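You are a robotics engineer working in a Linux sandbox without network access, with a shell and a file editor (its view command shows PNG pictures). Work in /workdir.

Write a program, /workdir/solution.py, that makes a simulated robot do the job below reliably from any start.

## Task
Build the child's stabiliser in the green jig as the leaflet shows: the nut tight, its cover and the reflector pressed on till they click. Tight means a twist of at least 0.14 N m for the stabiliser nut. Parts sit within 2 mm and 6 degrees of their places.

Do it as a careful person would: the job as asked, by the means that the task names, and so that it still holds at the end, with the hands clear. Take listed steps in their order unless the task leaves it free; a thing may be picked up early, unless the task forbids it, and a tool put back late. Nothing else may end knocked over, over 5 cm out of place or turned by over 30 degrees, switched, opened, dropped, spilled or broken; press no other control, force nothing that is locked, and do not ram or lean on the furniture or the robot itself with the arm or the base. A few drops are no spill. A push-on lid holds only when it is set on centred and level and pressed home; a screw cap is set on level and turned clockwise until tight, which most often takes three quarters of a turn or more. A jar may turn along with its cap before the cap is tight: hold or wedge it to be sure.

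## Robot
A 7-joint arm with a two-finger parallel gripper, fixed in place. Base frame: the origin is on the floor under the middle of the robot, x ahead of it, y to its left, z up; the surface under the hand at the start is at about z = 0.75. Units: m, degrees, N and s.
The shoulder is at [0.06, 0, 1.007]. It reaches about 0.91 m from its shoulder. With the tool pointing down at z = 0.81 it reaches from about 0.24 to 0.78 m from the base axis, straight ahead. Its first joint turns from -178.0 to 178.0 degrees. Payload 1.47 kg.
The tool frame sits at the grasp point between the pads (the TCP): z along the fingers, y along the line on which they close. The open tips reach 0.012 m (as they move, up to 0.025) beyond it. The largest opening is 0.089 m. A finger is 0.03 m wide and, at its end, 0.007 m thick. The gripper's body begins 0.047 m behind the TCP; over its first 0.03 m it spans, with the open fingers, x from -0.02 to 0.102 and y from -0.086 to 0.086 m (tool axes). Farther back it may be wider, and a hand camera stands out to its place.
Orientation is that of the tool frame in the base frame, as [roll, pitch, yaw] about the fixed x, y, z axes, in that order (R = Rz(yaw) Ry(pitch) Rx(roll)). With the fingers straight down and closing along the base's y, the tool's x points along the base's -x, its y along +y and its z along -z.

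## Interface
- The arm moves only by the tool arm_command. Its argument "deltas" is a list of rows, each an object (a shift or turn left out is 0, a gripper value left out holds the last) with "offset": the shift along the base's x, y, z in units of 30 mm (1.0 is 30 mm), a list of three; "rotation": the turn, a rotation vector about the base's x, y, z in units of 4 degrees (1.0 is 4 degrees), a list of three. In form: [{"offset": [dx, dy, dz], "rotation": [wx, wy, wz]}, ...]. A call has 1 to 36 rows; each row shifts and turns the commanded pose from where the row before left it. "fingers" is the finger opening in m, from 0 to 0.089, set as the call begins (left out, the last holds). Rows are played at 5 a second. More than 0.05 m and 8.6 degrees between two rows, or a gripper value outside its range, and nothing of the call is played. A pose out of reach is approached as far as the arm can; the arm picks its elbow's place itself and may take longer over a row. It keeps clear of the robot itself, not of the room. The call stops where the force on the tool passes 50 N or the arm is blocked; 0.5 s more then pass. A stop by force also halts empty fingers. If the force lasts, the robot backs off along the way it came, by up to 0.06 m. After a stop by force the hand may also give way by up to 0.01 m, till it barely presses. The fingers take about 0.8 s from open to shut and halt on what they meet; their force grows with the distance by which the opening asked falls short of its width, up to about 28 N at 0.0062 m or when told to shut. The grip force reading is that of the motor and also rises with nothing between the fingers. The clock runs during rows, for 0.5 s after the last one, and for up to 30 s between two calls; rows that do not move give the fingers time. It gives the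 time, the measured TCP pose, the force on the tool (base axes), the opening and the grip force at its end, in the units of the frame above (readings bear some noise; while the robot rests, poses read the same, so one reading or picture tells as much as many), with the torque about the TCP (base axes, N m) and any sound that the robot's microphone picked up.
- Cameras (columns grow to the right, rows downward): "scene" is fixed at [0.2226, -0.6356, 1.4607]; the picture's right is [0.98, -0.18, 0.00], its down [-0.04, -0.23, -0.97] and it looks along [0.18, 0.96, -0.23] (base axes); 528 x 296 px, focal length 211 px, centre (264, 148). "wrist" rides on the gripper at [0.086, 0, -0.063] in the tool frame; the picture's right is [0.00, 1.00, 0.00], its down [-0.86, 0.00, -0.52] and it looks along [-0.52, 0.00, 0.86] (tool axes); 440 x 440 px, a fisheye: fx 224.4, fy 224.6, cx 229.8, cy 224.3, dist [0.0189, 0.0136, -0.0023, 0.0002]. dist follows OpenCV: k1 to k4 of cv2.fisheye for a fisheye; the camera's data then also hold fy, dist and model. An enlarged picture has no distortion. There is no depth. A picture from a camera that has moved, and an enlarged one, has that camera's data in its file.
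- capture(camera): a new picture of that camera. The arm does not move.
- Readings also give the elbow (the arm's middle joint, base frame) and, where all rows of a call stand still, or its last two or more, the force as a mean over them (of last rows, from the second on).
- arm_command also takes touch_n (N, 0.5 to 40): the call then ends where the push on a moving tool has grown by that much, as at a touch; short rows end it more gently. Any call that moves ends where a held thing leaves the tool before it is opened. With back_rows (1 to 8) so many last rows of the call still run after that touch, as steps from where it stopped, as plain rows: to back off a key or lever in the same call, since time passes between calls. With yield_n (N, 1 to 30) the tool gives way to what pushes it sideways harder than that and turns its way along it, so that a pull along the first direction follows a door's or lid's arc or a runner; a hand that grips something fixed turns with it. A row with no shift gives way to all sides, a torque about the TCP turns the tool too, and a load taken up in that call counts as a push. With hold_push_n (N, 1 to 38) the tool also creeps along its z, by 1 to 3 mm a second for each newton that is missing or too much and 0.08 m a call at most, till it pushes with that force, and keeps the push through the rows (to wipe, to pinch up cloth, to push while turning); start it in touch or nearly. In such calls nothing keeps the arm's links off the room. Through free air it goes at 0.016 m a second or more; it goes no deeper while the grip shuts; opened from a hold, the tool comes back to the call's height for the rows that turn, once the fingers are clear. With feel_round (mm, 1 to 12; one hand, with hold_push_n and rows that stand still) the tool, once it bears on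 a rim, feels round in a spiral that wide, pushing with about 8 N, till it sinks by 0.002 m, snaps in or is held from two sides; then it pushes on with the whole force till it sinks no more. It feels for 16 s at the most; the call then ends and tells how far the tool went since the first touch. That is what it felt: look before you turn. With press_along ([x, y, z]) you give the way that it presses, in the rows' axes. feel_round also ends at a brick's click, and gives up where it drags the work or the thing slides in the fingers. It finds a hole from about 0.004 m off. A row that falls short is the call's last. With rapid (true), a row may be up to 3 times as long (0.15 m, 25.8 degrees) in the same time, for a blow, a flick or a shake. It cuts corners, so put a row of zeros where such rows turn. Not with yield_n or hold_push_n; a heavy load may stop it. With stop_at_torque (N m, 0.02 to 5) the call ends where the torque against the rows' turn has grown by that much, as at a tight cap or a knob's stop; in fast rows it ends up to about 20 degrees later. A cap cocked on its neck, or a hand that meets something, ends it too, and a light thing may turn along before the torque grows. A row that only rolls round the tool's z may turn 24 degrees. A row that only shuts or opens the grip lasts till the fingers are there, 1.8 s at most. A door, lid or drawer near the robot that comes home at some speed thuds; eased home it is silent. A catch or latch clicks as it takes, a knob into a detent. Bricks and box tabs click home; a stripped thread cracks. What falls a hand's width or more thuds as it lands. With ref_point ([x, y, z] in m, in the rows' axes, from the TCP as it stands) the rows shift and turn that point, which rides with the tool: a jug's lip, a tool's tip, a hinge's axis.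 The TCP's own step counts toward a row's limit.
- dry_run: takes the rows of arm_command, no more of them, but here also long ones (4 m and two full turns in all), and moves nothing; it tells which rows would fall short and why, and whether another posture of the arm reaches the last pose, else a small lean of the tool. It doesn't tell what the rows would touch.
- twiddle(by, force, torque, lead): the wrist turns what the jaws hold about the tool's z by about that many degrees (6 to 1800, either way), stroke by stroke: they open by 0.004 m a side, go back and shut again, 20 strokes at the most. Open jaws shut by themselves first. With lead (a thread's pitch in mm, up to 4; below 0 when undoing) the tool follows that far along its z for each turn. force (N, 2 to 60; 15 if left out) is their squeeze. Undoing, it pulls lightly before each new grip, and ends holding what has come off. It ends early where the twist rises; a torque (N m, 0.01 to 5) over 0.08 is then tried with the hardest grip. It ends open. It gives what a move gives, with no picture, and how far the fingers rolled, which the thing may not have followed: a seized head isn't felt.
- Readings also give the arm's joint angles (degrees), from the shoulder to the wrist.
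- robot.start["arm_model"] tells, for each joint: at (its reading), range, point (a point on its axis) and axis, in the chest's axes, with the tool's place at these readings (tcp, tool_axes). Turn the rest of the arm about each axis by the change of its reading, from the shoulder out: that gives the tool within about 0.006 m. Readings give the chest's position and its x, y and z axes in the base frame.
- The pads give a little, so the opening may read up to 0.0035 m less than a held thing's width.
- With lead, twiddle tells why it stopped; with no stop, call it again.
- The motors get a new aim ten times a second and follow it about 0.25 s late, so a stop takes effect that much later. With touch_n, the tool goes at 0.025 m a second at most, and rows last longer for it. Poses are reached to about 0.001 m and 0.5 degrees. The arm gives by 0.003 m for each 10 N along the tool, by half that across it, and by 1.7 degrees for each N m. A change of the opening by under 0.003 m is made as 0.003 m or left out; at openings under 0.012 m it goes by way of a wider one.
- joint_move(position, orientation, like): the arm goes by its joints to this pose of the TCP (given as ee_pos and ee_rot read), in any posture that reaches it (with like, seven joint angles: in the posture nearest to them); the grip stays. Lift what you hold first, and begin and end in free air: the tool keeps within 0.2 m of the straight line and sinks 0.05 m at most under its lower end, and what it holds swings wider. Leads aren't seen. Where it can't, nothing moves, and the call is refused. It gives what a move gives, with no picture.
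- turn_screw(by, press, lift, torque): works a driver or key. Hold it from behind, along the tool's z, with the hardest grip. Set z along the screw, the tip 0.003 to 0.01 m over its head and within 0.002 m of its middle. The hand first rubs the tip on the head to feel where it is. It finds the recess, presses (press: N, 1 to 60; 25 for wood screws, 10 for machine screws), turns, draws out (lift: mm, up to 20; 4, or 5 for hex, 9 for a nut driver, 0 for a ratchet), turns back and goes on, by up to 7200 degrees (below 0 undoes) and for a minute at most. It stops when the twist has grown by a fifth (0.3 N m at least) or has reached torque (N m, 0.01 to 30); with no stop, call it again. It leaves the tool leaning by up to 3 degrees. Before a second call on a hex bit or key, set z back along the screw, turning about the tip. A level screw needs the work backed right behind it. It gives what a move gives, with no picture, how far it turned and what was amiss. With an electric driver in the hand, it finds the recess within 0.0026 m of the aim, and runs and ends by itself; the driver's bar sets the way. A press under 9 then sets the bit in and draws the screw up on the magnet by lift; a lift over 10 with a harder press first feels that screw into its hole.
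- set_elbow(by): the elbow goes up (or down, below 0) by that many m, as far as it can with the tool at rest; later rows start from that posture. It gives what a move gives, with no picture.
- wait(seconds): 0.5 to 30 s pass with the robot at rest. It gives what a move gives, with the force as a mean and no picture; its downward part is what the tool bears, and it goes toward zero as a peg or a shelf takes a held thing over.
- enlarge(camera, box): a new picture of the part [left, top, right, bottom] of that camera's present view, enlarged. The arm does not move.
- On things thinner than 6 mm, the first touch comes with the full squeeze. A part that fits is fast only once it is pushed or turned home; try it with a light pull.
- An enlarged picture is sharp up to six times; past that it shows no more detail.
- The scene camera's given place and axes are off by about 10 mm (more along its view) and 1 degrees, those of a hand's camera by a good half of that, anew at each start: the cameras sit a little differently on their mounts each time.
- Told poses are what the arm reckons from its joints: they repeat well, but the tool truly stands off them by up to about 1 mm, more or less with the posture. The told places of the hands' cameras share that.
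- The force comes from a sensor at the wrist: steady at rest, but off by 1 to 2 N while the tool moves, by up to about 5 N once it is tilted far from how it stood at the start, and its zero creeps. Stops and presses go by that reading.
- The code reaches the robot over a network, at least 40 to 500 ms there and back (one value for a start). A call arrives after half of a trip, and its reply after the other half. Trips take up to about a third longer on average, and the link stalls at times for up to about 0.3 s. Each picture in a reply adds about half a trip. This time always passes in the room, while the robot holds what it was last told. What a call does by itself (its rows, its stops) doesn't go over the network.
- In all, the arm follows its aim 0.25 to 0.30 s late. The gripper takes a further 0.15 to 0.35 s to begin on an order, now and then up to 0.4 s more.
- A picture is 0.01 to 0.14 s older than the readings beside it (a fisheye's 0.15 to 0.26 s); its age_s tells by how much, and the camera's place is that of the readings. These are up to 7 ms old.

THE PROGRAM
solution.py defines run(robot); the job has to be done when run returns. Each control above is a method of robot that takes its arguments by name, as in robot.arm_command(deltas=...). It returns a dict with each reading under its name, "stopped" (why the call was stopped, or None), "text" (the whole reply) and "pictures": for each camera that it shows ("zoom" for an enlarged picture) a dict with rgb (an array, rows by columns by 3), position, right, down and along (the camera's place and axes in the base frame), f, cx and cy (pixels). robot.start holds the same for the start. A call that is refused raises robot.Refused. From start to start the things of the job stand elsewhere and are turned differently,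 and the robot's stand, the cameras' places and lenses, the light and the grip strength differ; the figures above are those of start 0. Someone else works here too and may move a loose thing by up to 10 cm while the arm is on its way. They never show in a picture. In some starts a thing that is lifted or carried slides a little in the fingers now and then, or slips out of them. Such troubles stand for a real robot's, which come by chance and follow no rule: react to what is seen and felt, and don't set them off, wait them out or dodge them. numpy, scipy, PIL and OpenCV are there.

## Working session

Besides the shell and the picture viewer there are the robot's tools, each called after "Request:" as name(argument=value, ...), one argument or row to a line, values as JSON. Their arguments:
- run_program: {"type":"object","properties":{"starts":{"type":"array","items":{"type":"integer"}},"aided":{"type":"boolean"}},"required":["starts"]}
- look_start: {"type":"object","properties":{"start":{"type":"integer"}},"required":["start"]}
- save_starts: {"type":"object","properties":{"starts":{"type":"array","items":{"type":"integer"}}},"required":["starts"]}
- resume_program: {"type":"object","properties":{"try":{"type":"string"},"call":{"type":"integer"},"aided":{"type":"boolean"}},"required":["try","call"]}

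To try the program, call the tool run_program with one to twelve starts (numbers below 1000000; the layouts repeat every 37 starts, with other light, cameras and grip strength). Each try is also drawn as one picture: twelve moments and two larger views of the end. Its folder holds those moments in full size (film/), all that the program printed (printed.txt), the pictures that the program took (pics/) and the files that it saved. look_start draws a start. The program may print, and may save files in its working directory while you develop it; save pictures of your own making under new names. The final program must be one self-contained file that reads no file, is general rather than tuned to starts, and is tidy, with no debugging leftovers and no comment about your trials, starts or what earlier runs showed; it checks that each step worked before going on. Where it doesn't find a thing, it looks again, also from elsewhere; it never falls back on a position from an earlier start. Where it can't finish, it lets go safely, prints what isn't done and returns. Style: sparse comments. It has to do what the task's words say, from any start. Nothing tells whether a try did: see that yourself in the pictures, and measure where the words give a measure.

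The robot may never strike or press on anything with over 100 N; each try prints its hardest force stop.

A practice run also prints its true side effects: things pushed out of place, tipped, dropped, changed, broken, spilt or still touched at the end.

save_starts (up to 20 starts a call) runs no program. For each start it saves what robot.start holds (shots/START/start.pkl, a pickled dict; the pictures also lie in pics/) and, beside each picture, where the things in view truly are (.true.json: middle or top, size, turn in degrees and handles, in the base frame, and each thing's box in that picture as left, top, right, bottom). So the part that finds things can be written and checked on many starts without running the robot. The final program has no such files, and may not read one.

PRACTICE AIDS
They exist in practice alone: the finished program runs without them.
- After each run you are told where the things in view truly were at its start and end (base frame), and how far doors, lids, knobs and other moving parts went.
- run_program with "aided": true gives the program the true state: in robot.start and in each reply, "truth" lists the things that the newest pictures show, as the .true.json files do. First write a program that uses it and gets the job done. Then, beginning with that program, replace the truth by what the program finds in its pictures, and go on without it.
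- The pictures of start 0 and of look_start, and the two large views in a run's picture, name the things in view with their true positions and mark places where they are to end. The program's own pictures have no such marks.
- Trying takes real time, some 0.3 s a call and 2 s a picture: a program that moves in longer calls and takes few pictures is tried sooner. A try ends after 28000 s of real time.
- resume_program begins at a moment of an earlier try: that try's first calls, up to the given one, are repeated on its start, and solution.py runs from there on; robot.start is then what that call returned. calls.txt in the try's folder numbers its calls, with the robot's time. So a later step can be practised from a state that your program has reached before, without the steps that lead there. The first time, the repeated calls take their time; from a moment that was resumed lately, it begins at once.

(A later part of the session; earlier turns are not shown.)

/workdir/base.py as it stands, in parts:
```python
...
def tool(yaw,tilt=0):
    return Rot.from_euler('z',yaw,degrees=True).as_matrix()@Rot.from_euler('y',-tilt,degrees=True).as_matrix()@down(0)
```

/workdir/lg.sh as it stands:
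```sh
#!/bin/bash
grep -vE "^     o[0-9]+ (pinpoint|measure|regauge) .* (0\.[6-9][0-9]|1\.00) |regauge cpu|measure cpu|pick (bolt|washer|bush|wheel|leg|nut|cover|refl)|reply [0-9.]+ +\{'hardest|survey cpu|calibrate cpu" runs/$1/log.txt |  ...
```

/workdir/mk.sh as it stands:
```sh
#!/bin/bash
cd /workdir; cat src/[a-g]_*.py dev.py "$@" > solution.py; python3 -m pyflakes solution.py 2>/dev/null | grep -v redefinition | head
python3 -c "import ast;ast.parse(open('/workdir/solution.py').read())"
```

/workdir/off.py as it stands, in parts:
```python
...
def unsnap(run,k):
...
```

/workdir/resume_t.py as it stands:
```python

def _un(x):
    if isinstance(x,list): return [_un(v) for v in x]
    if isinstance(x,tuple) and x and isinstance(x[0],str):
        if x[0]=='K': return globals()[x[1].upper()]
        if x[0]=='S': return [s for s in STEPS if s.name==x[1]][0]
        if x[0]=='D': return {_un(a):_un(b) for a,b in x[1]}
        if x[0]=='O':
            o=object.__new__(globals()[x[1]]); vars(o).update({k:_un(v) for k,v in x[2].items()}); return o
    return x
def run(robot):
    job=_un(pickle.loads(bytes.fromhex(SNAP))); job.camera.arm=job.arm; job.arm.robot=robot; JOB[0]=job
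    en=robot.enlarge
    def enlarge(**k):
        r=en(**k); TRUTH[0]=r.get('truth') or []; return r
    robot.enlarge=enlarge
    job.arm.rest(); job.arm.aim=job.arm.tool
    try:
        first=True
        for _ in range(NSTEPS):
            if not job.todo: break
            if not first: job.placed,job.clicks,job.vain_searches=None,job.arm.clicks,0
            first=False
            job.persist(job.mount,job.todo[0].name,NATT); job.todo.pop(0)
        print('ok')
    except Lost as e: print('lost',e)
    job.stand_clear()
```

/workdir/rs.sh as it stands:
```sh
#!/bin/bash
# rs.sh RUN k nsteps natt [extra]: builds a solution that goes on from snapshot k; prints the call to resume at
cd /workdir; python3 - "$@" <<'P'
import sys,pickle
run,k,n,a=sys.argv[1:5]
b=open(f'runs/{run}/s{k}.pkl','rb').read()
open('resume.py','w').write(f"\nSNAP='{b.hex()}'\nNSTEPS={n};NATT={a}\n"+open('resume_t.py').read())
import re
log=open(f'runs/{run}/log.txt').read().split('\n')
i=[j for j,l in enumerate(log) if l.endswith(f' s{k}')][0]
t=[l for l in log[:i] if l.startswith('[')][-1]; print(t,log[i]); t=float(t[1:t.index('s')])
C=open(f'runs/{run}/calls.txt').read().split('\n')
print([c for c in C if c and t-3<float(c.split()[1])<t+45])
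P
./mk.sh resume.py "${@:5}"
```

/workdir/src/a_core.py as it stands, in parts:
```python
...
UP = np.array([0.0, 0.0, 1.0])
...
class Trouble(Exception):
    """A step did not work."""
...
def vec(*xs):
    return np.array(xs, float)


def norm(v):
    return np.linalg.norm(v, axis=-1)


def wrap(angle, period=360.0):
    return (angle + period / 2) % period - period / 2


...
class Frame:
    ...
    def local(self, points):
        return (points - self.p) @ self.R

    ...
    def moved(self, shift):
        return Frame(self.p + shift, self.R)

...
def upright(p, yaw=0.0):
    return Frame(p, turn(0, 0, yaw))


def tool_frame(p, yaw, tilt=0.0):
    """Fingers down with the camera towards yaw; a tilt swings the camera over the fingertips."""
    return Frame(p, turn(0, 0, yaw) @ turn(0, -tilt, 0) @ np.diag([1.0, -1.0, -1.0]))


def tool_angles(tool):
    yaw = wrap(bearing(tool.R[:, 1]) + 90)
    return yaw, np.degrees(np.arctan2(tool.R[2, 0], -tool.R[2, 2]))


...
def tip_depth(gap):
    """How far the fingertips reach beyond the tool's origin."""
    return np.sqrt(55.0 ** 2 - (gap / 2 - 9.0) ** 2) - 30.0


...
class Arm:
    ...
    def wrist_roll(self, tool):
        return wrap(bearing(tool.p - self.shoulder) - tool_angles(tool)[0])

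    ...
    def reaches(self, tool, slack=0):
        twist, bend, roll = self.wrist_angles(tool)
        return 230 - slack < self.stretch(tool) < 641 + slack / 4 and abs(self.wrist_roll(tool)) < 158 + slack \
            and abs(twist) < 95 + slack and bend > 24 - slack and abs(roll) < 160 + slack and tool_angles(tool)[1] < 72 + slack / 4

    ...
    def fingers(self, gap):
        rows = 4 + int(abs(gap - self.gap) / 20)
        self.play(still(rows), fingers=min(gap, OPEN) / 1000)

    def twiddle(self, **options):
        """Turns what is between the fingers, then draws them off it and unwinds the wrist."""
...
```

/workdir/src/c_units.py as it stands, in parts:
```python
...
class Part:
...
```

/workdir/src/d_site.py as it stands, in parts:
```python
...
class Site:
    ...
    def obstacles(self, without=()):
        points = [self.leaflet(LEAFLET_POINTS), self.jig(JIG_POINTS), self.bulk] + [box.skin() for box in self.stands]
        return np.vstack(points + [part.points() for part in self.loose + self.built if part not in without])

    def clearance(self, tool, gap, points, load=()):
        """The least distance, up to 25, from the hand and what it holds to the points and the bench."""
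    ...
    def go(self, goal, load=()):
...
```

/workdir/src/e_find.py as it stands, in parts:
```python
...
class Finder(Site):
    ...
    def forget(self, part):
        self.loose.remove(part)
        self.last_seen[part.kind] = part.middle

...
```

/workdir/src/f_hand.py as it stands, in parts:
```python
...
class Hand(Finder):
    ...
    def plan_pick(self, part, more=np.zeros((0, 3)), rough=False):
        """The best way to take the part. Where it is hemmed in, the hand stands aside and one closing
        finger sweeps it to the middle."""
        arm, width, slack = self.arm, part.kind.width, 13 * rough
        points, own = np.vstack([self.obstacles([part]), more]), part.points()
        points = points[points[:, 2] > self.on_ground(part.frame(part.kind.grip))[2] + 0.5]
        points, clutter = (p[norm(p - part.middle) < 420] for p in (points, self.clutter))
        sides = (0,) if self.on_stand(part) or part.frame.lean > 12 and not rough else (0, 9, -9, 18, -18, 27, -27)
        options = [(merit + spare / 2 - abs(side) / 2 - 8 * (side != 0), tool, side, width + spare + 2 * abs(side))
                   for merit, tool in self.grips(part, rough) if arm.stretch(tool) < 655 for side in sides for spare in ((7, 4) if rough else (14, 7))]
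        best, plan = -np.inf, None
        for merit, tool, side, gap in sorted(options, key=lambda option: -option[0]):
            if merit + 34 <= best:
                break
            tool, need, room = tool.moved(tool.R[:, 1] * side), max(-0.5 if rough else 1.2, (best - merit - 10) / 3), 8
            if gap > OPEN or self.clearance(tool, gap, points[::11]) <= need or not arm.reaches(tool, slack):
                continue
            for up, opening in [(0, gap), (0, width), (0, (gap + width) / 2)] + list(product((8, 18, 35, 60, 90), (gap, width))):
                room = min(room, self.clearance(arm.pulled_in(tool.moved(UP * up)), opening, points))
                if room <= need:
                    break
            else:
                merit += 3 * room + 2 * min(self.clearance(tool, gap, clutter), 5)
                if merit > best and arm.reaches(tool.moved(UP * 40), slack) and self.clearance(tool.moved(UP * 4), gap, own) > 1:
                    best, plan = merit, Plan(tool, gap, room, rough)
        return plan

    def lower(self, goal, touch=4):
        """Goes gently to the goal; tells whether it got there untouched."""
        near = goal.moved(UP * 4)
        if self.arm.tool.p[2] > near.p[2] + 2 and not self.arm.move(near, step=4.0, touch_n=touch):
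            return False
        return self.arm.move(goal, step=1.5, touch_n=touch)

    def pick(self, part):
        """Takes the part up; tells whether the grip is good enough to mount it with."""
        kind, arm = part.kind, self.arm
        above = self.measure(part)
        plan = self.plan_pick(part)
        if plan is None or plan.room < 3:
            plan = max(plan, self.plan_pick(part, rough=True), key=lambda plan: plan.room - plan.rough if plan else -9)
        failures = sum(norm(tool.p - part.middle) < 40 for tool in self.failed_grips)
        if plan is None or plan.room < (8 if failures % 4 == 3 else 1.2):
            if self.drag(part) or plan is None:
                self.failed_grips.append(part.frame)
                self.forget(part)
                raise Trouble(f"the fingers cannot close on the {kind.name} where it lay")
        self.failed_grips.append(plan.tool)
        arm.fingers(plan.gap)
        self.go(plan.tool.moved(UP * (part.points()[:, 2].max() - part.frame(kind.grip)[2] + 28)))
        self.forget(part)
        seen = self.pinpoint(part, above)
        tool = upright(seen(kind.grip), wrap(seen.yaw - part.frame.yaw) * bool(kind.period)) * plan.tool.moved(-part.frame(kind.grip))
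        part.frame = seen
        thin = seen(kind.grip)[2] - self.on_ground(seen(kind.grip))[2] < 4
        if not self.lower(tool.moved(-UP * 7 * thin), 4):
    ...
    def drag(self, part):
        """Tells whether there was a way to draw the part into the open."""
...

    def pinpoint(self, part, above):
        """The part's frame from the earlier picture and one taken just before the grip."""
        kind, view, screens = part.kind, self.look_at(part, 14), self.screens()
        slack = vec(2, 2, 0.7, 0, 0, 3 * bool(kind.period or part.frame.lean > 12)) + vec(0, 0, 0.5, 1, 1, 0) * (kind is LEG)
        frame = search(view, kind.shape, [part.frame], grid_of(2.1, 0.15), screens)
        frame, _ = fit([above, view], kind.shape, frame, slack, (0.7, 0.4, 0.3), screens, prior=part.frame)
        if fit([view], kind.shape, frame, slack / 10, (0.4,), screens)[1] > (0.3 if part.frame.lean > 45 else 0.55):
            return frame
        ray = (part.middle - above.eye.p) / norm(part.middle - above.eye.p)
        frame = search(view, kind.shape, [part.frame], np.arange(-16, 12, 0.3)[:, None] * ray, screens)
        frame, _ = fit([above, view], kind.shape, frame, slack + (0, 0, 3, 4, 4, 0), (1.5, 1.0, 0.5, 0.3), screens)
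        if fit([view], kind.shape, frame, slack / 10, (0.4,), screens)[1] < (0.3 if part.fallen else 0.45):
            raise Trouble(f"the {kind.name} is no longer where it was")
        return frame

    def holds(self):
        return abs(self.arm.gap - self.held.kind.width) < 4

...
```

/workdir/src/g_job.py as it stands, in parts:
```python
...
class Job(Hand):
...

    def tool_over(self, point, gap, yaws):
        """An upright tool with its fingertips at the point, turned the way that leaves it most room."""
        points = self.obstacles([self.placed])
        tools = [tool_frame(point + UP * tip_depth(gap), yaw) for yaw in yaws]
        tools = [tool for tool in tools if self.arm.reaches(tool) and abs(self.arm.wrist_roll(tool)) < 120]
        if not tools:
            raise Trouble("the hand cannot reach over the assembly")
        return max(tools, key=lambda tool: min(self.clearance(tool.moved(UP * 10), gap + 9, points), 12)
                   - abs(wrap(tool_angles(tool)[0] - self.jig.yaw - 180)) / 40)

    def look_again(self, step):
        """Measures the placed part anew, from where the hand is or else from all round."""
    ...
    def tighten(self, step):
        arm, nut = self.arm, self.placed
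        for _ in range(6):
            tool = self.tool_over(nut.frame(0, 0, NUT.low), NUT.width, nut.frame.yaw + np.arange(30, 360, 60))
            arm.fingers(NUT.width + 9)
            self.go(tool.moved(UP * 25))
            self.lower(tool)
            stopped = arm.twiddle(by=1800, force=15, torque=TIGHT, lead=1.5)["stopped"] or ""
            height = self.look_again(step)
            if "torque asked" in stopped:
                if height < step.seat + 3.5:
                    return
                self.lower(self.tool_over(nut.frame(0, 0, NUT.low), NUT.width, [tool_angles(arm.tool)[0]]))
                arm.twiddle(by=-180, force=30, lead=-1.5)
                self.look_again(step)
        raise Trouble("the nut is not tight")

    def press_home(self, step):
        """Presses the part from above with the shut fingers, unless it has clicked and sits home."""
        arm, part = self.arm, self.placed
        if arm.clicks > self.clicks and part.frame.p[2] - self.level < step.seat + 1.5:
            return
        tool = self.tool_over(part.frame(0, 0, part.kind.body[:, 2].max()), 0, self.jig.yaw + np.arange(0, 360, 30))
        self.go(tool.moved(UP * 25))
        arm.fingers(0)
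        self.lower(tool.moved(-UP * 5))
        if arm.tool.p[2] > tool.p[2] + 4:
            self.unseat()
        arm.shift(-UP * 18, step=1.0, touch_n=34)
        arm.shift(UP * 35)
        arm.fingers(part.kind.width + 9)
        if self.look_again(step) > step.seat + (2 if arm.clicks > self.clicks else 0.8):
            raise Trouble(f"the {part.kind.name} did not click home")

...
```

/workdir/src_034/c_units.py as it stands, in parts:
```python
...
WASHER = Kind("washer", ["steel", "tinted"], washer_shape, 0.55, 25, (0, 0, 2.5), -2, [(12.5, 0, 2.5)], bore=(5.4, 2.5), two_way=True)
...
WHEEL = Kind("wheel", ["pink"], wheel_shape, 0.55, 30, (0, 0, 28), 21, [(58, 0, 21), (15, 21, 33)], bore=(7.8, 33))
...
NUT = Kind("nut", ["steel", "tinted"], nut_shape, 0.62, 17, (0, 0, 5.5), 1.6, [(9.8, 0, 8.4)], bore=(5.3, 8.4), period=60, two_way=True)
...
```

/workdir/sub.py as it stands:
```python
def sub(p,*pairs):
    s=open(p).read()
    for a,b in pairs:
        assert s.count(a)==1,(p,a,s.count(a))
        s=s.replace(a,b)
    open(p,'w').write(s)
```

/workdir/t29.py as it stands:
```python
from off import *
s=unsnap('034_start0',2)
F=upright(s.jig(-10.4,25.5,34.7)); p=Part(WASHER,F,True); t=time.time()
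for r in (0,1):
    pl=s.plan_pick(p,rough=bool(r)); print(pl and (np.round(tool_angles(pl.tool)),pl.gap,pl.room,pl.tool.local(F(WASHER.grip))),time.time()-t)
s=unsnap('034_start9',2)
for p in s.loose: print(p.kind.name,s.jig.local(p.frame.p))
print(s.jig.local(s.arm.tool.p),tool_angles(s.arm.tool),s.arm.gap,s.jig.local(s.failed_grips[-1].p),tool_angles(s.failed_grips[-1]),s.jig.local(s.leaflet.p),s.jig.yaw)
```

View /workdir/runs/036_start0/film.png

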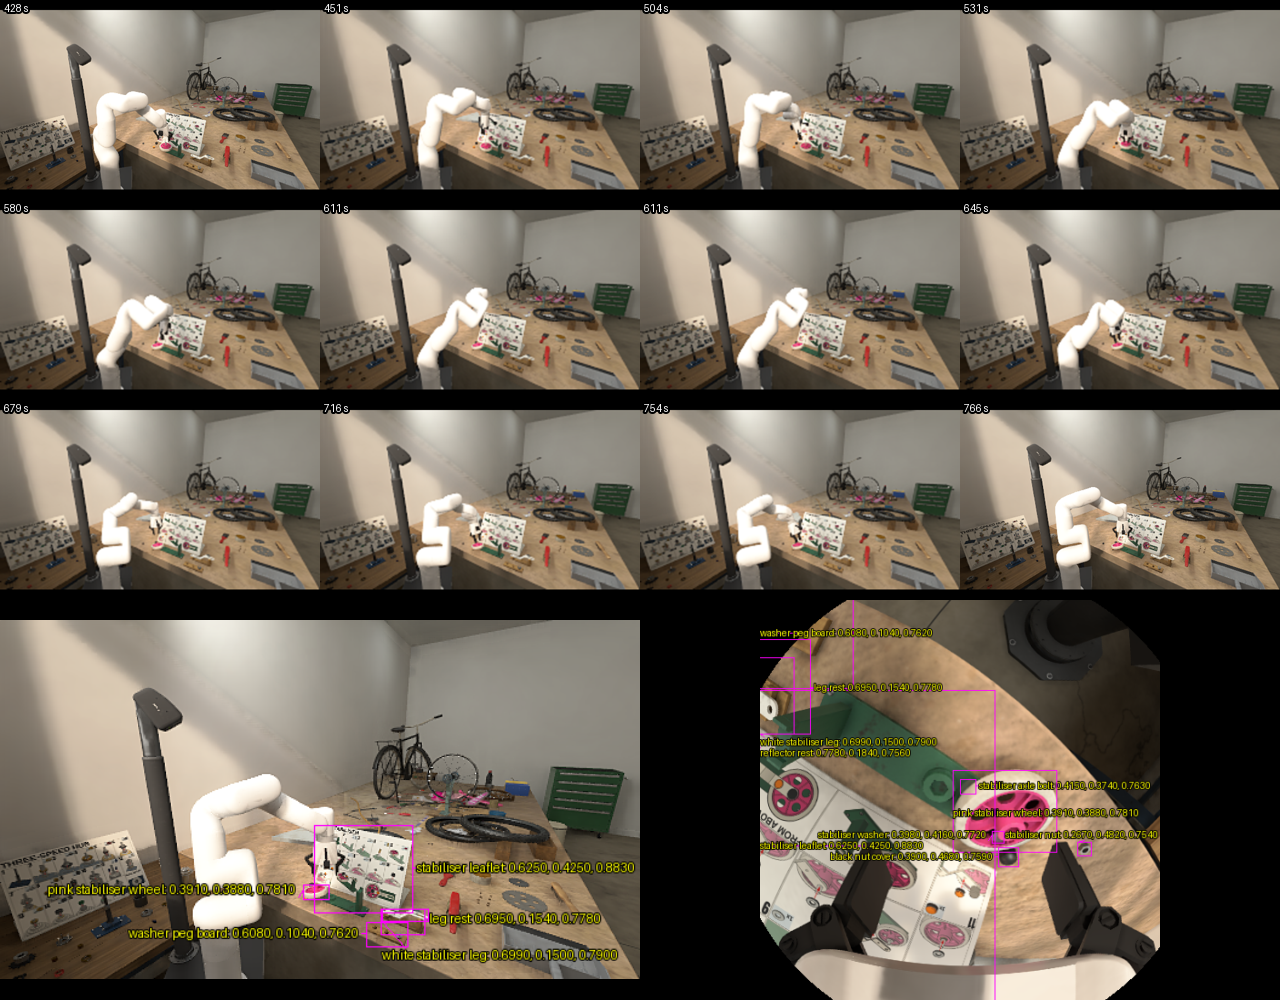

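```bash
cd /workdir && sed -n 8,18p runs/036_start0/log.txt | cut -c1-150; python3 - <<'E'
from sub import sub
sub('src/f_hand.py',("max(-0.5 if rough else 1.2, (best","max(0.4 if rough else 1.2, (best"),
("return abs(self.arm.gap - self.held.kind.width) < 4","return -4 < self.arm.gap - self.held.kind.width < 2.5"))
E
grep -h "regauge cpu" runs/03[4]_*/log.txt runs/029_*/log.txt | sed 's/.*gap //' | sort -n | uniq -c | tr '\n' ' '
cat > t32.py <<'E'
from off import *
s=unsnap('034_start0',2)
for az in range(0,360,30):
  for r in (28,31):
    F=upright(s.jig(upright((0,0,0),az)(r,0,35))); p=Part(WASHER,F,True)
    pl=s.plan_pick(p,rough=True); print(az,r,pl and (np.round(wrap(tool_angles(pl.tool)[0]-s.jig.yaw)),round(tool_angles(pl.tool)[1]),pl.gap,round(pl.room,1),pl.tool.local(F(WASHER.grip)).round(1)))
E
python3 t32.py
```

```text
  plan_pick cpu 2.2 washer None
  plan_pick cpu 2.7 washer angles [65.  0.] gap 29 room -0.2 ROUGH pad [ 5.  -0.  22.9]
[504s] drag washer
  plan_drag cpu 5.5 None
     o005 pinpoint washer 0.85 [-10.6  25.4  35.3] lean 0 moved [ 0.4 -0.1 -0.6]
     o006 pinpoint washer 0.85 [-10.6  25.3  35.2] lean 0 moved [-0.  0.  0.]
      push 4 tip [-8.9 21.2 34.6] F [ 0.9 -0.9  1.1] gap 29.2
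     o007 regauge washer 0.73 [-10.6  26.4  34.1] lean 0 moved [-0.7 -0.2  1.6]
  regauge cpu 0.1 true-est [ 0.   1.1 -0.3] tilt 177 est 0 gap 25.6
[531s] put_down
  plan_rest cpu 0.1 [-198.   19.    0.] lean 0 tool [140.  -0.]
      3 9.5       3 9.6       6 9.9      19 10.0       6 10.1       3 14.4       3 14.7       9 14.8      15 15.1       7 15.2       3 15.4       3 16.6       3 16.7       6 16.8       7 17.2       3 17.3       3 19.2       3 22.4       4 22.7      10 22.8      10 22.9       3 23.5       6 23.6      15 23.7       9 23.9       5 24.0       7 24.1       3 24.3      18 24.4       3 24.5       6 24.7      25 24.8       3 25.0      11 25.2       5 25.5       4 25.6       3 25.8       9 25.9      11 26.0       3 28.3       5 28.9       3 29.1       3 29.2       1 29.3       9 29.6       3 30.0       3 30.1 0 28 (np.float64(-0.0), 41, 32, np.float64(0.6), array([-14. ,  -0. ,  23.1]))
0 31 None
30 28 (np.float64(30.0), 41, 32, np.float64(0.7), array([-14. ,  -0. ,  23.1]))
30 31 None
60 28 None
60 31 None
90 28 None
90 31 None
120 28 (np.float64(120.0), 38, 29, np.float64(0.7), array([-14. ,  -0. ,  23.1]))
120 31 None
150 28 (np.float64(150.0), 38, 32, np.float64(0.5), array([-14. ,   0. ,  23.1]))
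150 31 (np.float64(-30.0), 41, 32, np.float64(0.4), array([-14. ,   0. ,  23.1]))
180 28 (np.float64(180.0), 38, 32, np.float64(0.8), array([-14. ,  -0. ,  23.1]))
180 31 (np.float64(180.0), 48, 32, np.float64(0.4), array([-14.,  -0.,  23.]))
210 28 (np.float64(-150.0), 38, 32, np.float64(0.8), array([-14. ,  -0. ,  23.1]))
210 31 (np.float64(30.0), 41, 32, np.float64(0.7), array([-14. ,  -0. ,  23.1]))
240 28 (np.float64(-120.0), 38, 32, np.float64(0.4), array([-14. ,   0. ,  23.1]))
240 31 None
270 28 None
270 31 None
300 28 (np.float64(-60.0), 41, 29, np.float64(0.8), array([-14. ,  -0. ,  23.1]))
300 31 None
330 28 (np.float64(-30.0), 41, 32, np.float64(0.5), array([-14. ,   0. ,  23.1]))
330 31 None
```

```bash
cd /workdir && python3 t29.py | head -2; ./rs.sh 034_start0 2 1 4 >/dev/null
```

```text
None 1.7099406719207764
None 22.787721395492554
```

Request:
resume_program(
  try="034_start0",
  call=193,
  aided=true,
)

```text
start 0: the program ran to its end; ended at 964 s after 183 calls; force stops 0; side effects: none; picture: runs/037_start0/film.png
truly, at the start (base frame, m): stabiliser axle bolt middle [0.354, 0.504, 0.782], turned -68.0 degrees; brass wheel bush middle [0.424, 0.278, 0.767], turned -174.0 degrees; pink stabiliser wheel middle [0.371, 0.655, 0.766], turned -114.0 degrees; white stabiliser leg middle [0.699, 0.15, 0.79], turned -46.0 degrees; stabiliser nut middle [0.267, 0.482, 0.754], turned 152.0 degrees; black nut cover middle [0.393, 0.458, 0.759], turned -144.0 degrees; round orange reflector middle [0.473, 0.3, 0.765], turned 63.0 degrees; stabiliser leaflet middle [0.625, 0.425, 0.883], turned -44.0 degrees
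truly, at the end (base frame, m): stabiliser axle bolt middle [0.46, 0.346, 0.794], turned -45.0 degrees; brass wheel bush middle [0.459, 0.346, 0.788], turned -153.0 degrees; pink stabiliser wheel middle [0.459, 0.346, 0.788], turned -99.0 degrees; stabiliser washer middle [0.47, 0.372, 0.786], turned -19.0 degrees; white stabiliser leg middle [0.699, 0.15, 0.79], turned -46.0 degrees; stabiliser washer middle [0.64, 0.072, 0.771], turned -44.0 degrees; stabiliser nut middle [0.267, 0.482, 0.754], turned 152.0 degrees; black nut cover middle [0.393, 0.458, 0.759], turned -144.0 degrees; round orange reflector middle [0.359, 0.397, 0.757], turned 93.0 degrees; washer peg board middle [0.608, 0.104, 0.762], turned -44.0 degrees; stabiliser leaflet middle [0.625, 0.425, 0.883], turned -44.0 degrees; leg rest middle [0.695, 0.154, 0.778], turned -46.0 degrees; reflector rest middle [0.778, 0.184, 0.756], turned -45.0 degrees
second washer: the fingers cannot close on the washer where it lay
second washer: the fingers cannot close on the washer where it lay
second washer: the fingers cannot close on the washer where it lay
second washer: the fingers cannot close on the washer where it lay
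lost second washer: too many attempts
```

```bash
cd /workdir && python3 - <<'E'
from sub import sub
sub('src/g_job.py',('''    def tool_over(self, point, gap, yaws):
        """An upright tool with its fingertips at the point, turned the way that leaves it most room."""
        points = self.obstacles([self.placed])
        tools = [tool_frame(point + UP * tip_depth(gap), yaw) for yaw in yaws]
        tools = [tool for tool in tools if self.arm.reaches(tool) and abs(self.arm.wrist_roll(tool)) < 120]
        if not tools:
            raise Trouble("the hand cannot reach over the assembly")
        return max(tools, key=lambda tool: min(self.clearance(tool.moved(UP * 10), gap + 9, points), 12)
                   - abs(wrap(tool_angles(tool)[0] - self.jig.yaw - 180)) / 40)

''',''),
("self.tool_over(nut.frame(0, 0, NUT.low), NUT.width, nut.frame.yaw","self.tool_over(nut, NUT.low, NUT.width, nut.frame.yaw"),
("self.tool_over(nut.frame(0, 0, NUT.low), NUT.width, [tool","self.tool_over(nut, NUT.low, NUT.width, [tool"),
("self.tool_over(part.frame(0, 0, part.kind.body[:, 2].max()), 0,","self.tool_over(part, part.kind.body[:, 2].max(), 0,"))
sub('src/f_hand.py',('''    def pinpoint(self, part, above):''','''    def tool_over(self, part, height, gap, yaws):
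        """An upright tool with its fingertips that high on the part's axis, turned the way that leaves it most room."""
        points = self.obstacles([part])
        tools = [tool_frame(part.frame(0, 0, height) + UP * tip_depth(gap), yaw) for yaw in yaws]
        tools = [tool for tool in tools if self.arm.reaches(tool) and abs(self.arm.wrist_roll(tool)) < 120]
        if not tools:
            raise Trouble("the hand cannot reach over the assembly")
        return max(tools, key=lambda tool: min(self.clearance(tool.moved(UP * 10), gap + 9, points), 12)
                   - abs(wrap(tool_angles(tool)[0] - self.jig.yaw - 180)) / 40)

    def turn_wheel_under(self, part):
        """Turns the mounted wheel by its hub, to bring a part that lies in it round to another side."""
        for wheel in (other for other in self.built if other.kind is WHEEL and norm((part.middle - other.frame.p)[:2]) < RECESS):
            tool = self.tool_over(wheel, 27, WHEEL.width, self.jig.yaw + vec(0, 180))
            self.arm.fingers(WHEEL.width + 9)
            self.go(tool.moved(UP * 35))
            if self.lower(tool):
                self.arm.twiddle(by=-50, force=10)

    def pinpoint(self, part, above):'''),
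("""        if plan is None or plan.room < (8 if failures % 4 == 3 else 1.2):
            if self.drag(part) or plan is None:
                self.failed_grips.append(part.frame)
                self.forget(part)
                raise Trouble(f"the fingers cannot close on the {kind.name} where it lay")
""","""        cramped = plan is None or plan.room < (8 if failures % 4 == 3 else 1.2)
        if cramped and self.drag(part) or plan is None:
            self.failed_grips.append(part.frame)
            self.forget(part)
            self.turn_wheel_under(part)
            raise Trouble(f"the fingers cannot close on the {kind.name} where it lay")
"""))
E
./rs.sh 034_start0 2 1 6 >/dev/null
```

```text
(no output)
```

Request:
resume_program(
  try="034_start0",
  call=193,
  aided=true,
)

```text
start 0: the program ran to its end; ended at 937 s after 146 calls; force stops 0; side effects: none; picture: runs/038_start0/film.png
truly, at the start (base frame, m): stabiliser axle bolt middle [0.354, 0.504, 0.782], turned -68.0 degrees; brass wheel bush middle [0.424, 0.278, 0.767], turned -174.0 degrees; pink stabiliser wheel middle [0.371, 0.655, 0.766], turned -114.0 degrees; white stabiliser leg middle [0.699, 0.15, 0.79], turned -46.0 degrees; stabiliser nut middle [0.267, 0.482, 0.754], turned 152.0 degrees; black nut cover middle [0.393, 0.458, 0.759], turned -144.0 degrees; round orange reflector middle [0.473, 0.3, 0.765], turned 63.0 degrees; stabiliser leaflet middle [0.625, 0.425, 0.883], turned -44.0 degrees
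truly, at the end (base frame, m): stabiliser axle bolt middle [0.46, 0.347, 0.794], turned -45.0 degrees; brass wheel bush middle [0.46, 0.347, 0.788], turned 61.0 degrees; pink stabiliser wheel middle [0.46, 0.347, 0.788], turned 133.0 degrees; stabiliser washer middle [0.467, 0.317, 0.786], turned -151.0 degrees; white stabiliser leg middle [0.699, 0.15, 0.79], turned -46.0 degrees; black nut cover middle [0.393, 0.458, 0.759], turned -144.0 degrees; round orange reflector middle [0.359, 0.397, 0.757], turned 93.0 degrees; stabiliser leaflet middle [0.625, 0.425, 0.883], turned -44.0 degrees; washer peg board middle [0.608, 0.104, 0.762], turned -44.0 degrees; leg rest middle [0.695, 0.154, 0.778], turned -46.0 degrees; reflector rest middle [0.778, 0.184, 0.756], turned -45.0 degrees; hand brush middle [0.884, 0.106, 0.789], turned 50.0 degrees
second washer: the fingers cannot close on the washer where it lay
second washer: the washer is not in the fingers
second washer: the fingers cannot close on the washer where it lay
second washer: the fingers cannot close on the washer where it lay
second washer: the fingers cannot close on the washer where it lay
second washer: the fingers cannot close on the washer where it lay
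lost second washer: too many attempts
```

```bash
cd /workdir && ./lg.sh 038_start0 150 | grep -vE "POSTURE|find_on_axis|check_assembly| 0.00" | head -60
```

```text
[453s] seek washer
 o003 LOCATE washer guess [-4.6 25. 35.1] 0.63 [-10.8 25.7 35.7] true-est [-0.3 -0.5 0.4] tilt 180 est 5
 plan_pick cpu 1.7 washer None
 plan_pick cpu 15.9 washer None
[492s] drag washer
 plan_drag cpu 2.7 None
 reply 531.2 {'fingers rolled': -50.0, 'strokes': 1} 
 TROUBLE in pick the fingers cannot close on the washer where it lay s1
[546s] seek washer
 o007 LOCATE washer guess [-26. 8.9 35.1] 0.68 [-28.5 7.9 36.] true-est [-0.2 -0.4 0.] tilt 180 est 0
 plan_pick cpu 1.7 washer None
 plan_pick cpu 13.4 washer angles [120. 41.] gap 29 room 0.5 ROUGH pad [-14. -0. 23.1]
[565s] drag washer
 plan_drag cpu 2.8 None
 push 4 tip [-39.8 11.1 40.6] F [0.4 0.2 1.1] gap 29.2
 TROUBLE in pick the washer is not in the fingers s2
[604s] seek washer
 o011 LOCATE washer guess [-18.6 21.8 35.1] 0.68 [-20.1 24.7 35.2] true-est [0. -0.3 0.9] tilt 180 est 4
 plan_pick cpu 1.8 washer None
 plan_pick cpu 19.2 washer None
[624s] drag washer
 plan_drag cpu 13.5 None
 reply 670.6 {'fingers rolled': -50.0, 'strokes': 1} 
 TROUBLE in pick the fingers cannot close on the washer where it lay s3
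[675s] seek washer
 o013 LOCATE washer guess [7.6 -29.7 35.1] 0.36 [-24.7 -11.4 50.] true-est [2.7 13.1 -13.9] tilt 180 est 89
 o014 LOCATE washer guess [-36.2 3.9 35.1] 0.65 [-32. 0.6 35.7] true-est [-0.6 -0.6 0.4] tilt 180 est 5
 plan_pick cpu 2.4 washer None
 plan_pick cpu 24.3 washer None
[746s] drag washer
 plan_drag cpu 0.6 None
 reply 794.2 {'fingers rolled': -50.0, 'strokes': 1} 
 TROUBLE in pick the fingers cannot close on the washer where it lay s4
[799s] seek washer
 o016 LOCATE washer guess [-15.4 -24.3 35.1] 0.65 [-20.9 -24.2 36.1] true-est [0. -0.3 -0.] tilt 180 est 0
 plan_pick cpu 2.1 washer None
 plan_pick cpu 19.1 washer None
[818s] drag washer
 plan_drag cpu 1.2 None
 reply 857.1 {'fingers rolled': -50.0, 'strokes': 1} 
 TROUBLE in pick the fingers cannot close on the washer where it lay s5
[862s] seek washer
 o018 LOCATE washer guess [10. -36.1 35.1] 0.69 [4.1 -30.4 36.] true-est [-0.4 -0.2 0.1] tilt 180 est 0
 plan_pick cpu 2.1 washer None
 plan_pick cpu 18.1 washer None
[883s] drag washer
 plan_drag cpu 1.0 None
 reply 924.2 {'fingers rolled': -50.0, 'strokes': 1} 
 TROUBLE in pick the fingers cannot close on the washer where it lay s6
END 0 bolt[-0.2, 0.3, 44.1] bush[-0.2, 0.3, 38.1] wheel[-0.2, 0.3, 38.1] washer[26.0, -16.0, 36.1] leg[308.2, 29.0, 40.1] washer[321.3, -67.9, 21.1] n
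```

```bash
cd /workdir && ./mk.sh && rm -rf src_039 && cp -r src src_039
```

```text
(no output)
```

Request:
run_program(
  starts=[11,12,14,15,17,19],
  aided=true,
)

```text
start 11: the program ran to its end; ended at 747 s after 290 calls; force stops 0; side effects: none; picture: runs/039_start11/film.png
truly, at the start (base frame, m): stabiliser axle bolt middle [0.339, 0.402, 0.782], turned 161.0 degrees; stabiliser washer middle [0.562, 0.169, 0.771], turned -42.0 degrees; brass wheel bush middle [0.284, 0.628, 0.767], turned -109.0 degrees; pink stabiliser wheel middle [0.223, 0.74, 0.766], turned 98.0 degrees; stabiliser washer middle [0.595, 0.138, 0.771], turned -42.0 degrees; white stabiliser leg middle [0.638, 0.207, 0.79], turned -47.0 degrees; stabiliser washer middle [0.628, 0.108, 0.771], turned -42.0 degrees; stabiliser nut middle [0.223, 0.455, 0.754], turned -178.0 degrees; black nut cover middle [0.378, 0.343, 0.759], turned -98.0 degrees; washer peg board middle [0.595, 0.138, 0.762], turned -42.0 degrees; leg rest middle [0.634, 0.212, 0.778], turned -47.0 degrees
truly, at the end (base frame, m): pink stabiliser wheel middle [0.389, 0.418, 0.788], turned 140.0 degrees; stabiliser washer middle [0.389, 0.417, 0.807], turned -17.0 degrees; white stabiliser leg middle [0.443, 0.363, 0.828], turned -45.0 degrees; stabiliser washer middle [0.389, 0.417, 0.813], turned 24.0 degrees; black nut cover middle [0.389, 0.417, 0.824], turned 150.0 degrees; round orange reflector middle [0.419, 0.387, 0.814], turned -145.0 degrees; stabiliser leaflet middle [0.539, 0.505, 0.883], turned -45.0 degrees; leg rest middle [0.634, 0.212, 0.778], turned -47.0 degrees; washer peg board middle [0.595, 0.138, 0.762], turned -42.0 degrees; reflector rest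 middle [0.707, 0.254, 0.756], turned -45.0 degrees; hand brush middle [0.813, 0.177, 0.789], turned 50.0 degrees
The stabiliser is built.

start 12: the program ran to its end; ended at 1843 s after 701 calls; force stops 0; side effects: none; picture: runs/039_start12/film.png
truly, at the start (base frame, m): stabiliser axle bolt middle [0.548, 0.178, 0.782], turned 15.0 degrees; stabiliser washer middle [0.579, 0.13, 0.771], turned -38.0 degrees; brass wheel bush middle [0.41, 0.304, 0.767], turned -177.0 degrees; pink stabiliser wheel middle [0.248, 0.608, 0.766], turned 42.0 degrees; stabiliser washer middle [0.614, 0.102, 0.771], turned -38.0 degrees; white stabiliser leg middle [0.637, 0.197, 0.79], turned -43.0 degrees; stabiliser washer middle [0.649, 0.074, 0.771], turned -38.0 degrees; stabiliser nut middle [0.432, 0.273, 0.754], turned -103.0 degrees; black nut cover middle [0.309, 0.528, 0.759], turned 79.0 degrees; round orange reflector middle [0.466, 0.316, 0.765], turned -93.0 degrees; washer peg board middle [0.614, 0.102, 0.762], turned -38.0 degrees; leg rest middle [0.633, 0.201, 0.778], turned -43.0 degrees
truly, at the end (base frame, m): pink stabiliser wheel middle [0.425, 0.382, 0.788], turned 43.0 degrees; stabiliser washer middle [0.425, 0.382, 0.807], turned -13.0 degrees; white stabiliser leg middle [0.478, 0.328, 0.828], turned -45.0 degrees; stabiliser washer middle [0.425, 0.382, 0.813], turned 7.0 degrees; black nut cover middle [0.424, 0.382, 0.824], turned 92.0 degrees; round orange reflector middle [0.455, 0.352, 0.814], turned -48.0 degrees; stabiliser leaflet middle [0.592, 0.464, 0.883], turned -45.0 degrees; leg rest middle [0.633, 0.201, 0.778], turned -43.0 degrees; washer peg board middle [0.614, 0.102, 0.762], turned -38.0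 degrees; reflector rest middle [0.743, 0.219, 0.756], turned -45.0 degrees
bolt: the move ended early
bolt: the bolt does not stay upright
The stabiliser is built.

start 14: the program ran to its end; ended at 803 s after 315 calls; force stops 0; side effects: none; picture: runs/039_start14/film.png
truly, at the start (base frame, m): stabiliser axle bolt middle [0.269, 0.616, 0.782], turned 112.0 degrees; stabiliser washer middle [0.535, 0.277, 0.771], turned -56.0 degrees; brass wheel bush middle [0.316, 0.518, 0.767], turned -143.0 degrees; pink stabiliser wheel middle [0.252, 0.788, 0.766], turned -37.0 degrees; stabiliser washer middle [0.56, 0.24, 0.771], turned -56.0 degrees; white stabiliser leg middle [0.6, 0.302, 0.79], turned -46.0 degrees; stabiliser washer middle [0.585, 0.202, 0.771], turned -56.0 degrees; stabiliser nut middle [0.348, 0.432, 0.754], turned 13.0 degrees; black nut cover middle [0.318, 0.706, 0.759], turned 66.0 degrees; round orange reflector middle [0.441, 0.446, 0.765], turned -63.0 degrees; washer peg board middle [0.56, 0.24, 0.762], turned -56.0 degrees; leg rest middle [0.596, 0.307, 0.778], turned -46.0 degrees; reflector rest middle [0.707, 0.325, 0.756], turned -45.0 degrees; stabiliser leaflet middle [0.549, 0.559, 0.883], turned -44.0 degrees
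truly, at the end (base frame, m): pink stabiliser wheel middle [0.389, 0.488, 0.788], turned -16.0 degrees; stabiliser washer middle [0.389, 0.488, 0.807], turned -11.0 degrees; white stabiliser leg middle [0.443, 0.434, 0.828], turned -45.0 degrees; stabiliser washer middle [0.389, 0.488, 0.813], turned -10.0 degrees; black nut cover middle [0.389, 0.488, 0.824], turned 2.0 degrees; round orange reflector middle [0.419, 0.458, 0.814], turned -43.0 degrees; stabiliser leaflet middle [0.549, 0.559, 0.883], turned -44.0 degrees; leg rest middle [0.596, 0.307, 0.778], turned -46.0 degrees; washer peg board middle [0.56, 0.24, 0.762], turned -56.0 degrees; reflector rest middle [0.707, 0.325, 0.756], turned -45.0 degrees; hand brush middle [0.813, 0.248, 0.789], turned 50.0 degrees
The stabiliser is built.

start 15: the program ran to its end; ended at 866 s after 283 calls; force stops 0; side effects: none; picture: runs/039_start15/film.png
truly, at the start (base frame, m): stabiliser axle bolt middle [0.029, 0.728, 0.782], turned -115.0 degrees; stabiliser washer middle [0.425, 0.284, 0.771], turned -39.0 degrees; brass wheel bush middle [0.349, 0.517, 0.767], turned 84.0 degrees; pink stabiliser wheel middle [0.229, 0.796, 0.766], turned -52.0 degrees; stabiliser washer middle [0.461, 0.255, 0.771], turned -39.0 degrees; white stabiliser leg middle [0.545, 0.279, 0.79], turned -47.0 degrees; stabiliser washer middle [0.496, 0.227, 0.771], turned -39.0 degrees; stabiliser nut middle [0.209, 0.627, 0.754], turned -29.0 degrees; black nut cover middle [0.156, 0.554, 0.759], turned -76.0 degrees; stabiliser leaflet middle [0.486, 0.57, 0.883], turned -45.0 degrees; washer peg board middle [0.461, 0.255, 0.762], turned -39.0 degrees; leg rest middle [0.541, 0.283, 0.778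], turned -47.0 degrees
truly, at the end (base frame, m): pink stabiliser wheel middle [0.318, 0.489, 0.788], turned -31.0 degrees; stabiliser washer middle [0.318, 0.488, 0.807], turned -12.0 degrees; white stabiliser leg middle [0.372, 0.434, 0.828], turned -45.0 degrees; stabiliser washer middle [0.318, 0.487, 0.813], turned 7.0 degrees; black nut cover middle [0.318, 0.488, 0.824], turned -81.0 degrees; stabiliser leaflet middle [0.476, 0.569, 0.883], turned -47.0 degrees; washer peg board middle [0.46, 0.255, 0.762], turned -39.0 degrees; leg rest middle [0.541, 0.283, 0.778], turned -47.0 degrees; reflector rest middle [0.636, 0.325, 0.756], turned -45.0 degrees; hand brush middle [0.743, 0.248, 0.789], turned 50.0 degrees
reflector: there is no free way for the hand
reflector: there is no free way for the hand
reflector: there is no free way for the hand
reflector: there is no free way for the hand
reflector: there is no free way for the hand
reflector: there is no free way for the hand
reflector: there is no free way for the hand
reflector: there is no free way for the hand
reflector: there is no free way for the hand
reflector: there is no free way for the hand
reflector: there is no free way for the hand
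reflector: there is no free way for the hand
reflector: there is no free way for the hand
reflector: there is no free way for the hand
Not done: reflector (reflector: too many attempts)

start 17: the program ran to its end; ended at 743 s after 278 calls; force stops 0; side effects: none; picture: runs/039_start17/film.png
truly, at the start (base frame, m): stabiliser axle bolt middle [0.366, 0.345, 0.782], turned -172.0 degrees; brass wheel bush middle [0.243, 0.451, 0.767], turned -71.0 degrees; pink stabiliser wheel middle [0.246, 0.662, 0.766], turned -174.0 degrees; white stabiliser leg middle [0.669, 0.156, 0.79], turned -48.0 degrees; stabiliser nut middle [0.312, 0.498, 0.754], turned -132.0 degrees; black nut cover middle [0.34, 0.411, 0.759], turned 74.0 degrees; round orange reflector middle [0.479, 0.218, 0.757], turned 11.0 degrees
truly, at the end (base frame, m): pink stabiliser wheel middle [0.424, 0.382, 0.788], turned -173.0 degrees; stabiliser washer middle [0.424, 0.382, 0.807], turned -11.0 degrees; white stabiliser leg middle [0.478, 0.328, 0.828], turned -45.0 degrees; stabiliser washer middle [0.424, 0.382, 0.813], turned 27.0 degrees; black nut cover middle [0.424, 0.382, 0.824], turned 65.0 degrees; round orange reflector middle [0.454, 0.352, 0.814], turned 37.0 degrees; stabiliser leaflet middle [0.588, 0.455, 0.883], turned -47.0 degrees; washer peg board middle [0.602, 0.108, 0.762], turned -37.0 degrees; leg rest middle [0.665, 0.161, 0.778], turned -48.0 degrees; reflector rest middle [0.743, 0.219, 0.756], turned -45.0 degrees
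The stabiliser is built.

start 19: the program ran to its end; ended at 4950 s after 1246 calls; force stops 0; side effects: none; picture: runs/039_start19/film.png
truly, at the start (base frame, m): stabiliser axle bolt middle [0.407, 0.557, 0.782], turned 22.0 degrees; stabiliser washer middle [0.588, 0.255, 0.771], turned -37.0 degrees; brass wheel bush middle [0.329, 0.5, 0.767], turned -134.0 degrees; pink stabiliser wheel middle [0.403, 0.738, 0.766], turned 131.0 degrees; stabiliser washer middle [0.623, 0.228, 0.771], turned -37.0 degrees; white stabiliser leg middle [0.717, 0.282, 0.79], turned -46.0 degrees; stabiliser washer middle [0.659, 0.2, 0.771], turned -37.0 degrees; stabiliser nut middle [0.508, 0.366, 0.754], turned 51.0 degrees; black nut cover middle [0.403, 0.491, 0.759], turned -71.0 degrees; round orange reflector middle [0.854, 0.317, 0.757], turned -148.0 degrees; washer peg board middle [0.623, 0.228, 0.762], turned -37.0 degrees
truly, at the end (base frame, m): pink stabiliser wheel middle [0.495, 0.452, 0.788], turned 171.0 degrees; stabiliser washer middle [0.495, 0.452, 0.807], turned -14.0 degrees; white stabiliser leg middle [0.549, 0.398, 0.828], turned -45.0 degrees; stabiliser washer middle [0.495, 0.452, 0.813], turned 20.0 degrees; black nut cover middle [0.495, 0.452, 0.824], turned -56.0 degrees; round orange reflector middle [0.88, 0.306, 0.757], turned 160.0 degrees; washer peg board middle [0.623, 0.228, 0.762], turned -37.0 degrees; stabiliser leaflet middle [0.647, 0.539, 0.883], turned -47.0 degrees; leg rest middle [0.712, 0.286, 0.778], turned -46.0 degrees; reflector rest middle [0.813, 0.29, 0.756], turned -45.0 degrees
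nut: the nut sits badly in the fingers
reflector: the reflector is not in the fingers
reflector: the fingers cannot close on the reflector where it lay
reflector: the reflector is not in the fingers
reflector: the fingers cannot close on the reflector where it lay
reflector: the fingers cannot close on the reflector where it lay
reflector: the fingers cannot close on the reflector where it lay
reflector: the fingers cannot close on the reflector where it lay
reflector: the fingers cannot close on the reflector where it lay
reflector: the fingers cannot close on the reflector where it lay
reflector: the reflector is not where it seemed to be
reflector: the reflector is not where it seemed to be
reflector: the fingers cannot close on the reflector where it lay
reflector: the fingers cannot close on the reflector where it lay
reflector: the fingers cannot close on the reflector where it lay
Not done: reflector (reflector: too many attempts)
```

```bash
cd /workdir && ./lg.sh 039_start15 150 | tail -22 | head -14; grep "survey cpu" runs/039_start15/log.txt; echo; ./lg.sh 039_start19 150 | sed -n '/press_home\|insert nut/,$p' | grep -vE "POSTURE| 0\.[0-2][0-9] " | head -70;  grep "survey cpu" runs/039_start19/log.txt
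```

```text
 plan_rest cpu 0.1 [432. -43.9 0.] lean 0 tool [150. 20.]
 TROUBLE in put_down there is no free way for the hand s8
[823s] put_down
 plan_rest cpu 0.1 [432. -43.9 0.] lean 0 tool [150. 20.]
 TROUBLE in put_down there is no free way for the hand s9
[827s] put_down
 plan_rest cpu 0.1 [432. -43.9 0.] lean 0 tool [150. 20.]
 TROUBLE in put_down there is no free way for the hand s10
[831s] put_down
 plan_rest cpu 0.1 [432. -43.9 0.] lean 0 tool [150. 20.]
 TROUBLE in put_down there is no free way for the hand s11
[835s] put_down
 plan_rest cpu 0.1 [432. -43.9 0.] lean 0 tool [150. 20.]
 TROUBLE in put_down there is no free way for the hand s12
  survey cpu 38.7 bolt[-375,-36,0] wash[310,-59,20] wash[266,-64,20] wash[220,-70,20] bush[0,43,0] whee[-282,154,0] leg[232,16,20] nut[-176,21,0] cove[-164,-66,0] refl[323,193,0] clutter 328 bulk 704

[448s] insert nut
 push 4 foot [-0.4 0.7 73.3] F [-0.3 0.5 0.1] gap 16.8
 o070 find_on_axis nut 0.94 [-0.5 0.2 73.9] lean 0 moved [-0.2 0.1 0.4]
 reply 537.8 {'fingers rolled': 1130.0, 'strokes': 7} 
 o071 find_on_axis nut 0.95 [-0.2 0.1 68.8] lean 0 moved [-0.2 -0.1 0.4]
 reply 622.5 the twist at the wrist rose to the torque asked for {'fingers rolled': 1039.0, 'strokes': 8} 
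 o072 find_on_axis nut 0.77 [-0.3 0.5 64.9] lean 0 moved [0.2 0. -0.2]
 plan_pick cpu 0.2 cover angles [120. 0.] gap 40 room 8.0 pad [0. 0. 17.9]
[644s] insert cover
 push 4 foot [0.4 0.6 66.] F [-0.5 -0.4 0.6] gap 25.2
 reply 663.2 {'heard': 'snap'} 
 push 30 foot [-0.1 2. 64.5] F [-3.3 -3.9 16.6] gap 25.2
 o080 find_on_axis cover 1.00 [0.3 0.4 64.7] lean 0 moved [0. 0. -0.1]
[667s] press_home cover
 plan_pick cpu 0.1 reflector angles [10. 38.] gap 84 room 2.3 pad [-12. -27. 22.2]
 plan_pick cpu 0.4 reflector angles [20. 38.] gap 27 room 2.8 ROUGH pad [-12. -0. 22.2]
 TROUBLE in pick the reflector is not in the fingers s2
[692s] seek reflector
 o085 LOCATE reflector guess [379.8 167. 0.] 0.51 [379.2 164.2 7.4] true-est [-0.4 1.8 0.4] tilt 27 est 29
 plan_pick cpu 0.0 reflector None
 plan_pick cpu 0.1 reflector None
[739s] drag reflector
 plan_drag cpu 2.2 (array([0., 52.]), array([-10.5, -22.7, 0.]))
 push 4 tip [390.3 168.1 29.3] F [-2.5 -0.9 1.3] gap 0.0
 push 15 tip [379.1 145.2 29.1] F [-2.6 -0.8 -0.3] gap 0.0
 TROUBLE in pick the fingers cannot close on the reflector where it lay s3
[759s] seek reflector
 o087 LOCATE reflector guess [375.1 159.1 0.] 0.65 [376.9 160.2 6.7] true-est [-0.9 1. 1.1] tilt 27 est 28
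 plan_pick cpu 0.0 reflector None
 plan_pick cpu 0.1 reflector angles [-8. 45.] gap 84 room 8.0 ROUGH pad [-9. -27. 22.6]
 TROUBLE in pick the reflector is not in the fingers s4
[835s] seek reflector
 o091 LOCATE reflector guess [402.2 157.1 0.] 0.53 [401.9 153.8 7.3] true-est [-0. 1.2 0.5] tilt 27 est 29
 plan_pick cpu 0.0 reflector None
 plan_pick cpu 0.2 reflector None
[881s] drag reflector
 plan_drag cpu 6.8 None
 TROUBLE in pick the fingers cannot close on the reflector where it lay s5
[889s] seek reflector
 o093 LOCATE reflector guess [402.3 157.2 0.] 0.57 [402.1 153.8 7.6] true-est [-0.2 1.4 0.2] tilt 27 est 29
 plan_pick cpu 0.0 reflector None
 plan_pick cpu 0.6 reflector None
[935s] drag reflector
 plan_drag cpu 5.0 (array([30., 45.]), array([6.5, -24.1, 0.]))
 push 4 tip [404.1 159.9 28.6] F [-2.8 -0.4 1.3] gap 0.0
 push 15 tip [410.6 135.5 28.4] F [-2.4 -0.4 0.2] gap 0.0
 TROUBLE in pick the fingers cannot close on the reflector where it lay s6
[957s] seek reflector
 o095 LOCATE reflector guess [405.9 157. 0.] 0.59 [403.7 154.3 7.5] true-est [-0.7 1.2 0.2] tilt 27 est 29
 o097 LOCATE reflector guess [337.4 8.7 0.] 0.37 [336.3 24.6 46.6] true-est [138.8 44.9 -38.8] tilt 27 est 102
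 o098 LOCATE reflector guess [294.7 50. 0.] 0.00
 o099 LOCATE reflector guess [264.5 49.2 0.] 0.31 [268.7 52.5 6.5] true-est [166.8 -22.8 1.2] tilt 27 est 104
 o103 LOCATE reflector guess [160.1 23.8 8.] 0.36 [165.1 18.2 8.7] true-est [264.2 -72. -0.9] tilt 27 est 78
 o106 LOCATE reflector guess [34.5 44.2 0.] 0.00
 o107 LOCATE reflector guess [-23.4 13.9 35.] 0.00
 o108 LOCATE reflector guess [-22.6 -21.6 35.] 0.00
 o109 LOCATE reflector guess [-352.1 -121.6 0.] 0.00
 plan_pick cpu 0.0 reflector None
 plan_pick cpu 1.2 reflector None
[1532s] drag reflector
 plan_drag cpu 2.5 (array([15., 45.]), array([-43.5, 11.5, 0.]))
 push 4 tip [403.6 164.7 27.4] F [-2.3 0.4 1.5] gap 0.0
 push 15 tip [360.4 176.1 26.9] F [-2.1 0.5 0.4] gap 0.0
 TROUBLE in pick the fingers cannot close on the reflector where it lay s7
[1556s] seek reflector
 o111 LOCATE reflector guess [398.4 156.5 0.] 0.46 [400.1 153.4 7.5] true-est [-0.5 2.2 0.2] tilt 27 est 29
 o112 LOCATE reflector guess [306.7 47.9 0.] 0.30 [338. 42.7 47.2] true-est [121.8 36.3 -39.4] tilt 27 est 110
 o115 LOCATE reflector guess [265.7 47.7 0.] 0.31 [273.9 52.9 5.9] true-est [159.8 -16.4 1.8] tilt 27 est 103
 o119 LOCATE reflector guess [215. 23.7 0.] 0.35 [216.9 26.3 9.5] true-est [218.8 -37.9 -1.7] tilt 27 est 103
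 o121 LOCATE reflector guess [-3.1 -24. 35.] 0.00
  survey cpu 37.8 bolt[-138,10,0] wash[249,-68,20] wash[294,-62,20] wash[204,-74,20] bush[-151,-83,0] whee[-267,136,0] leg[202,40,20] nut[70,-51,0] cove[-93,-38,0] refl[351,159,0] clutter 360 bulk 650
```

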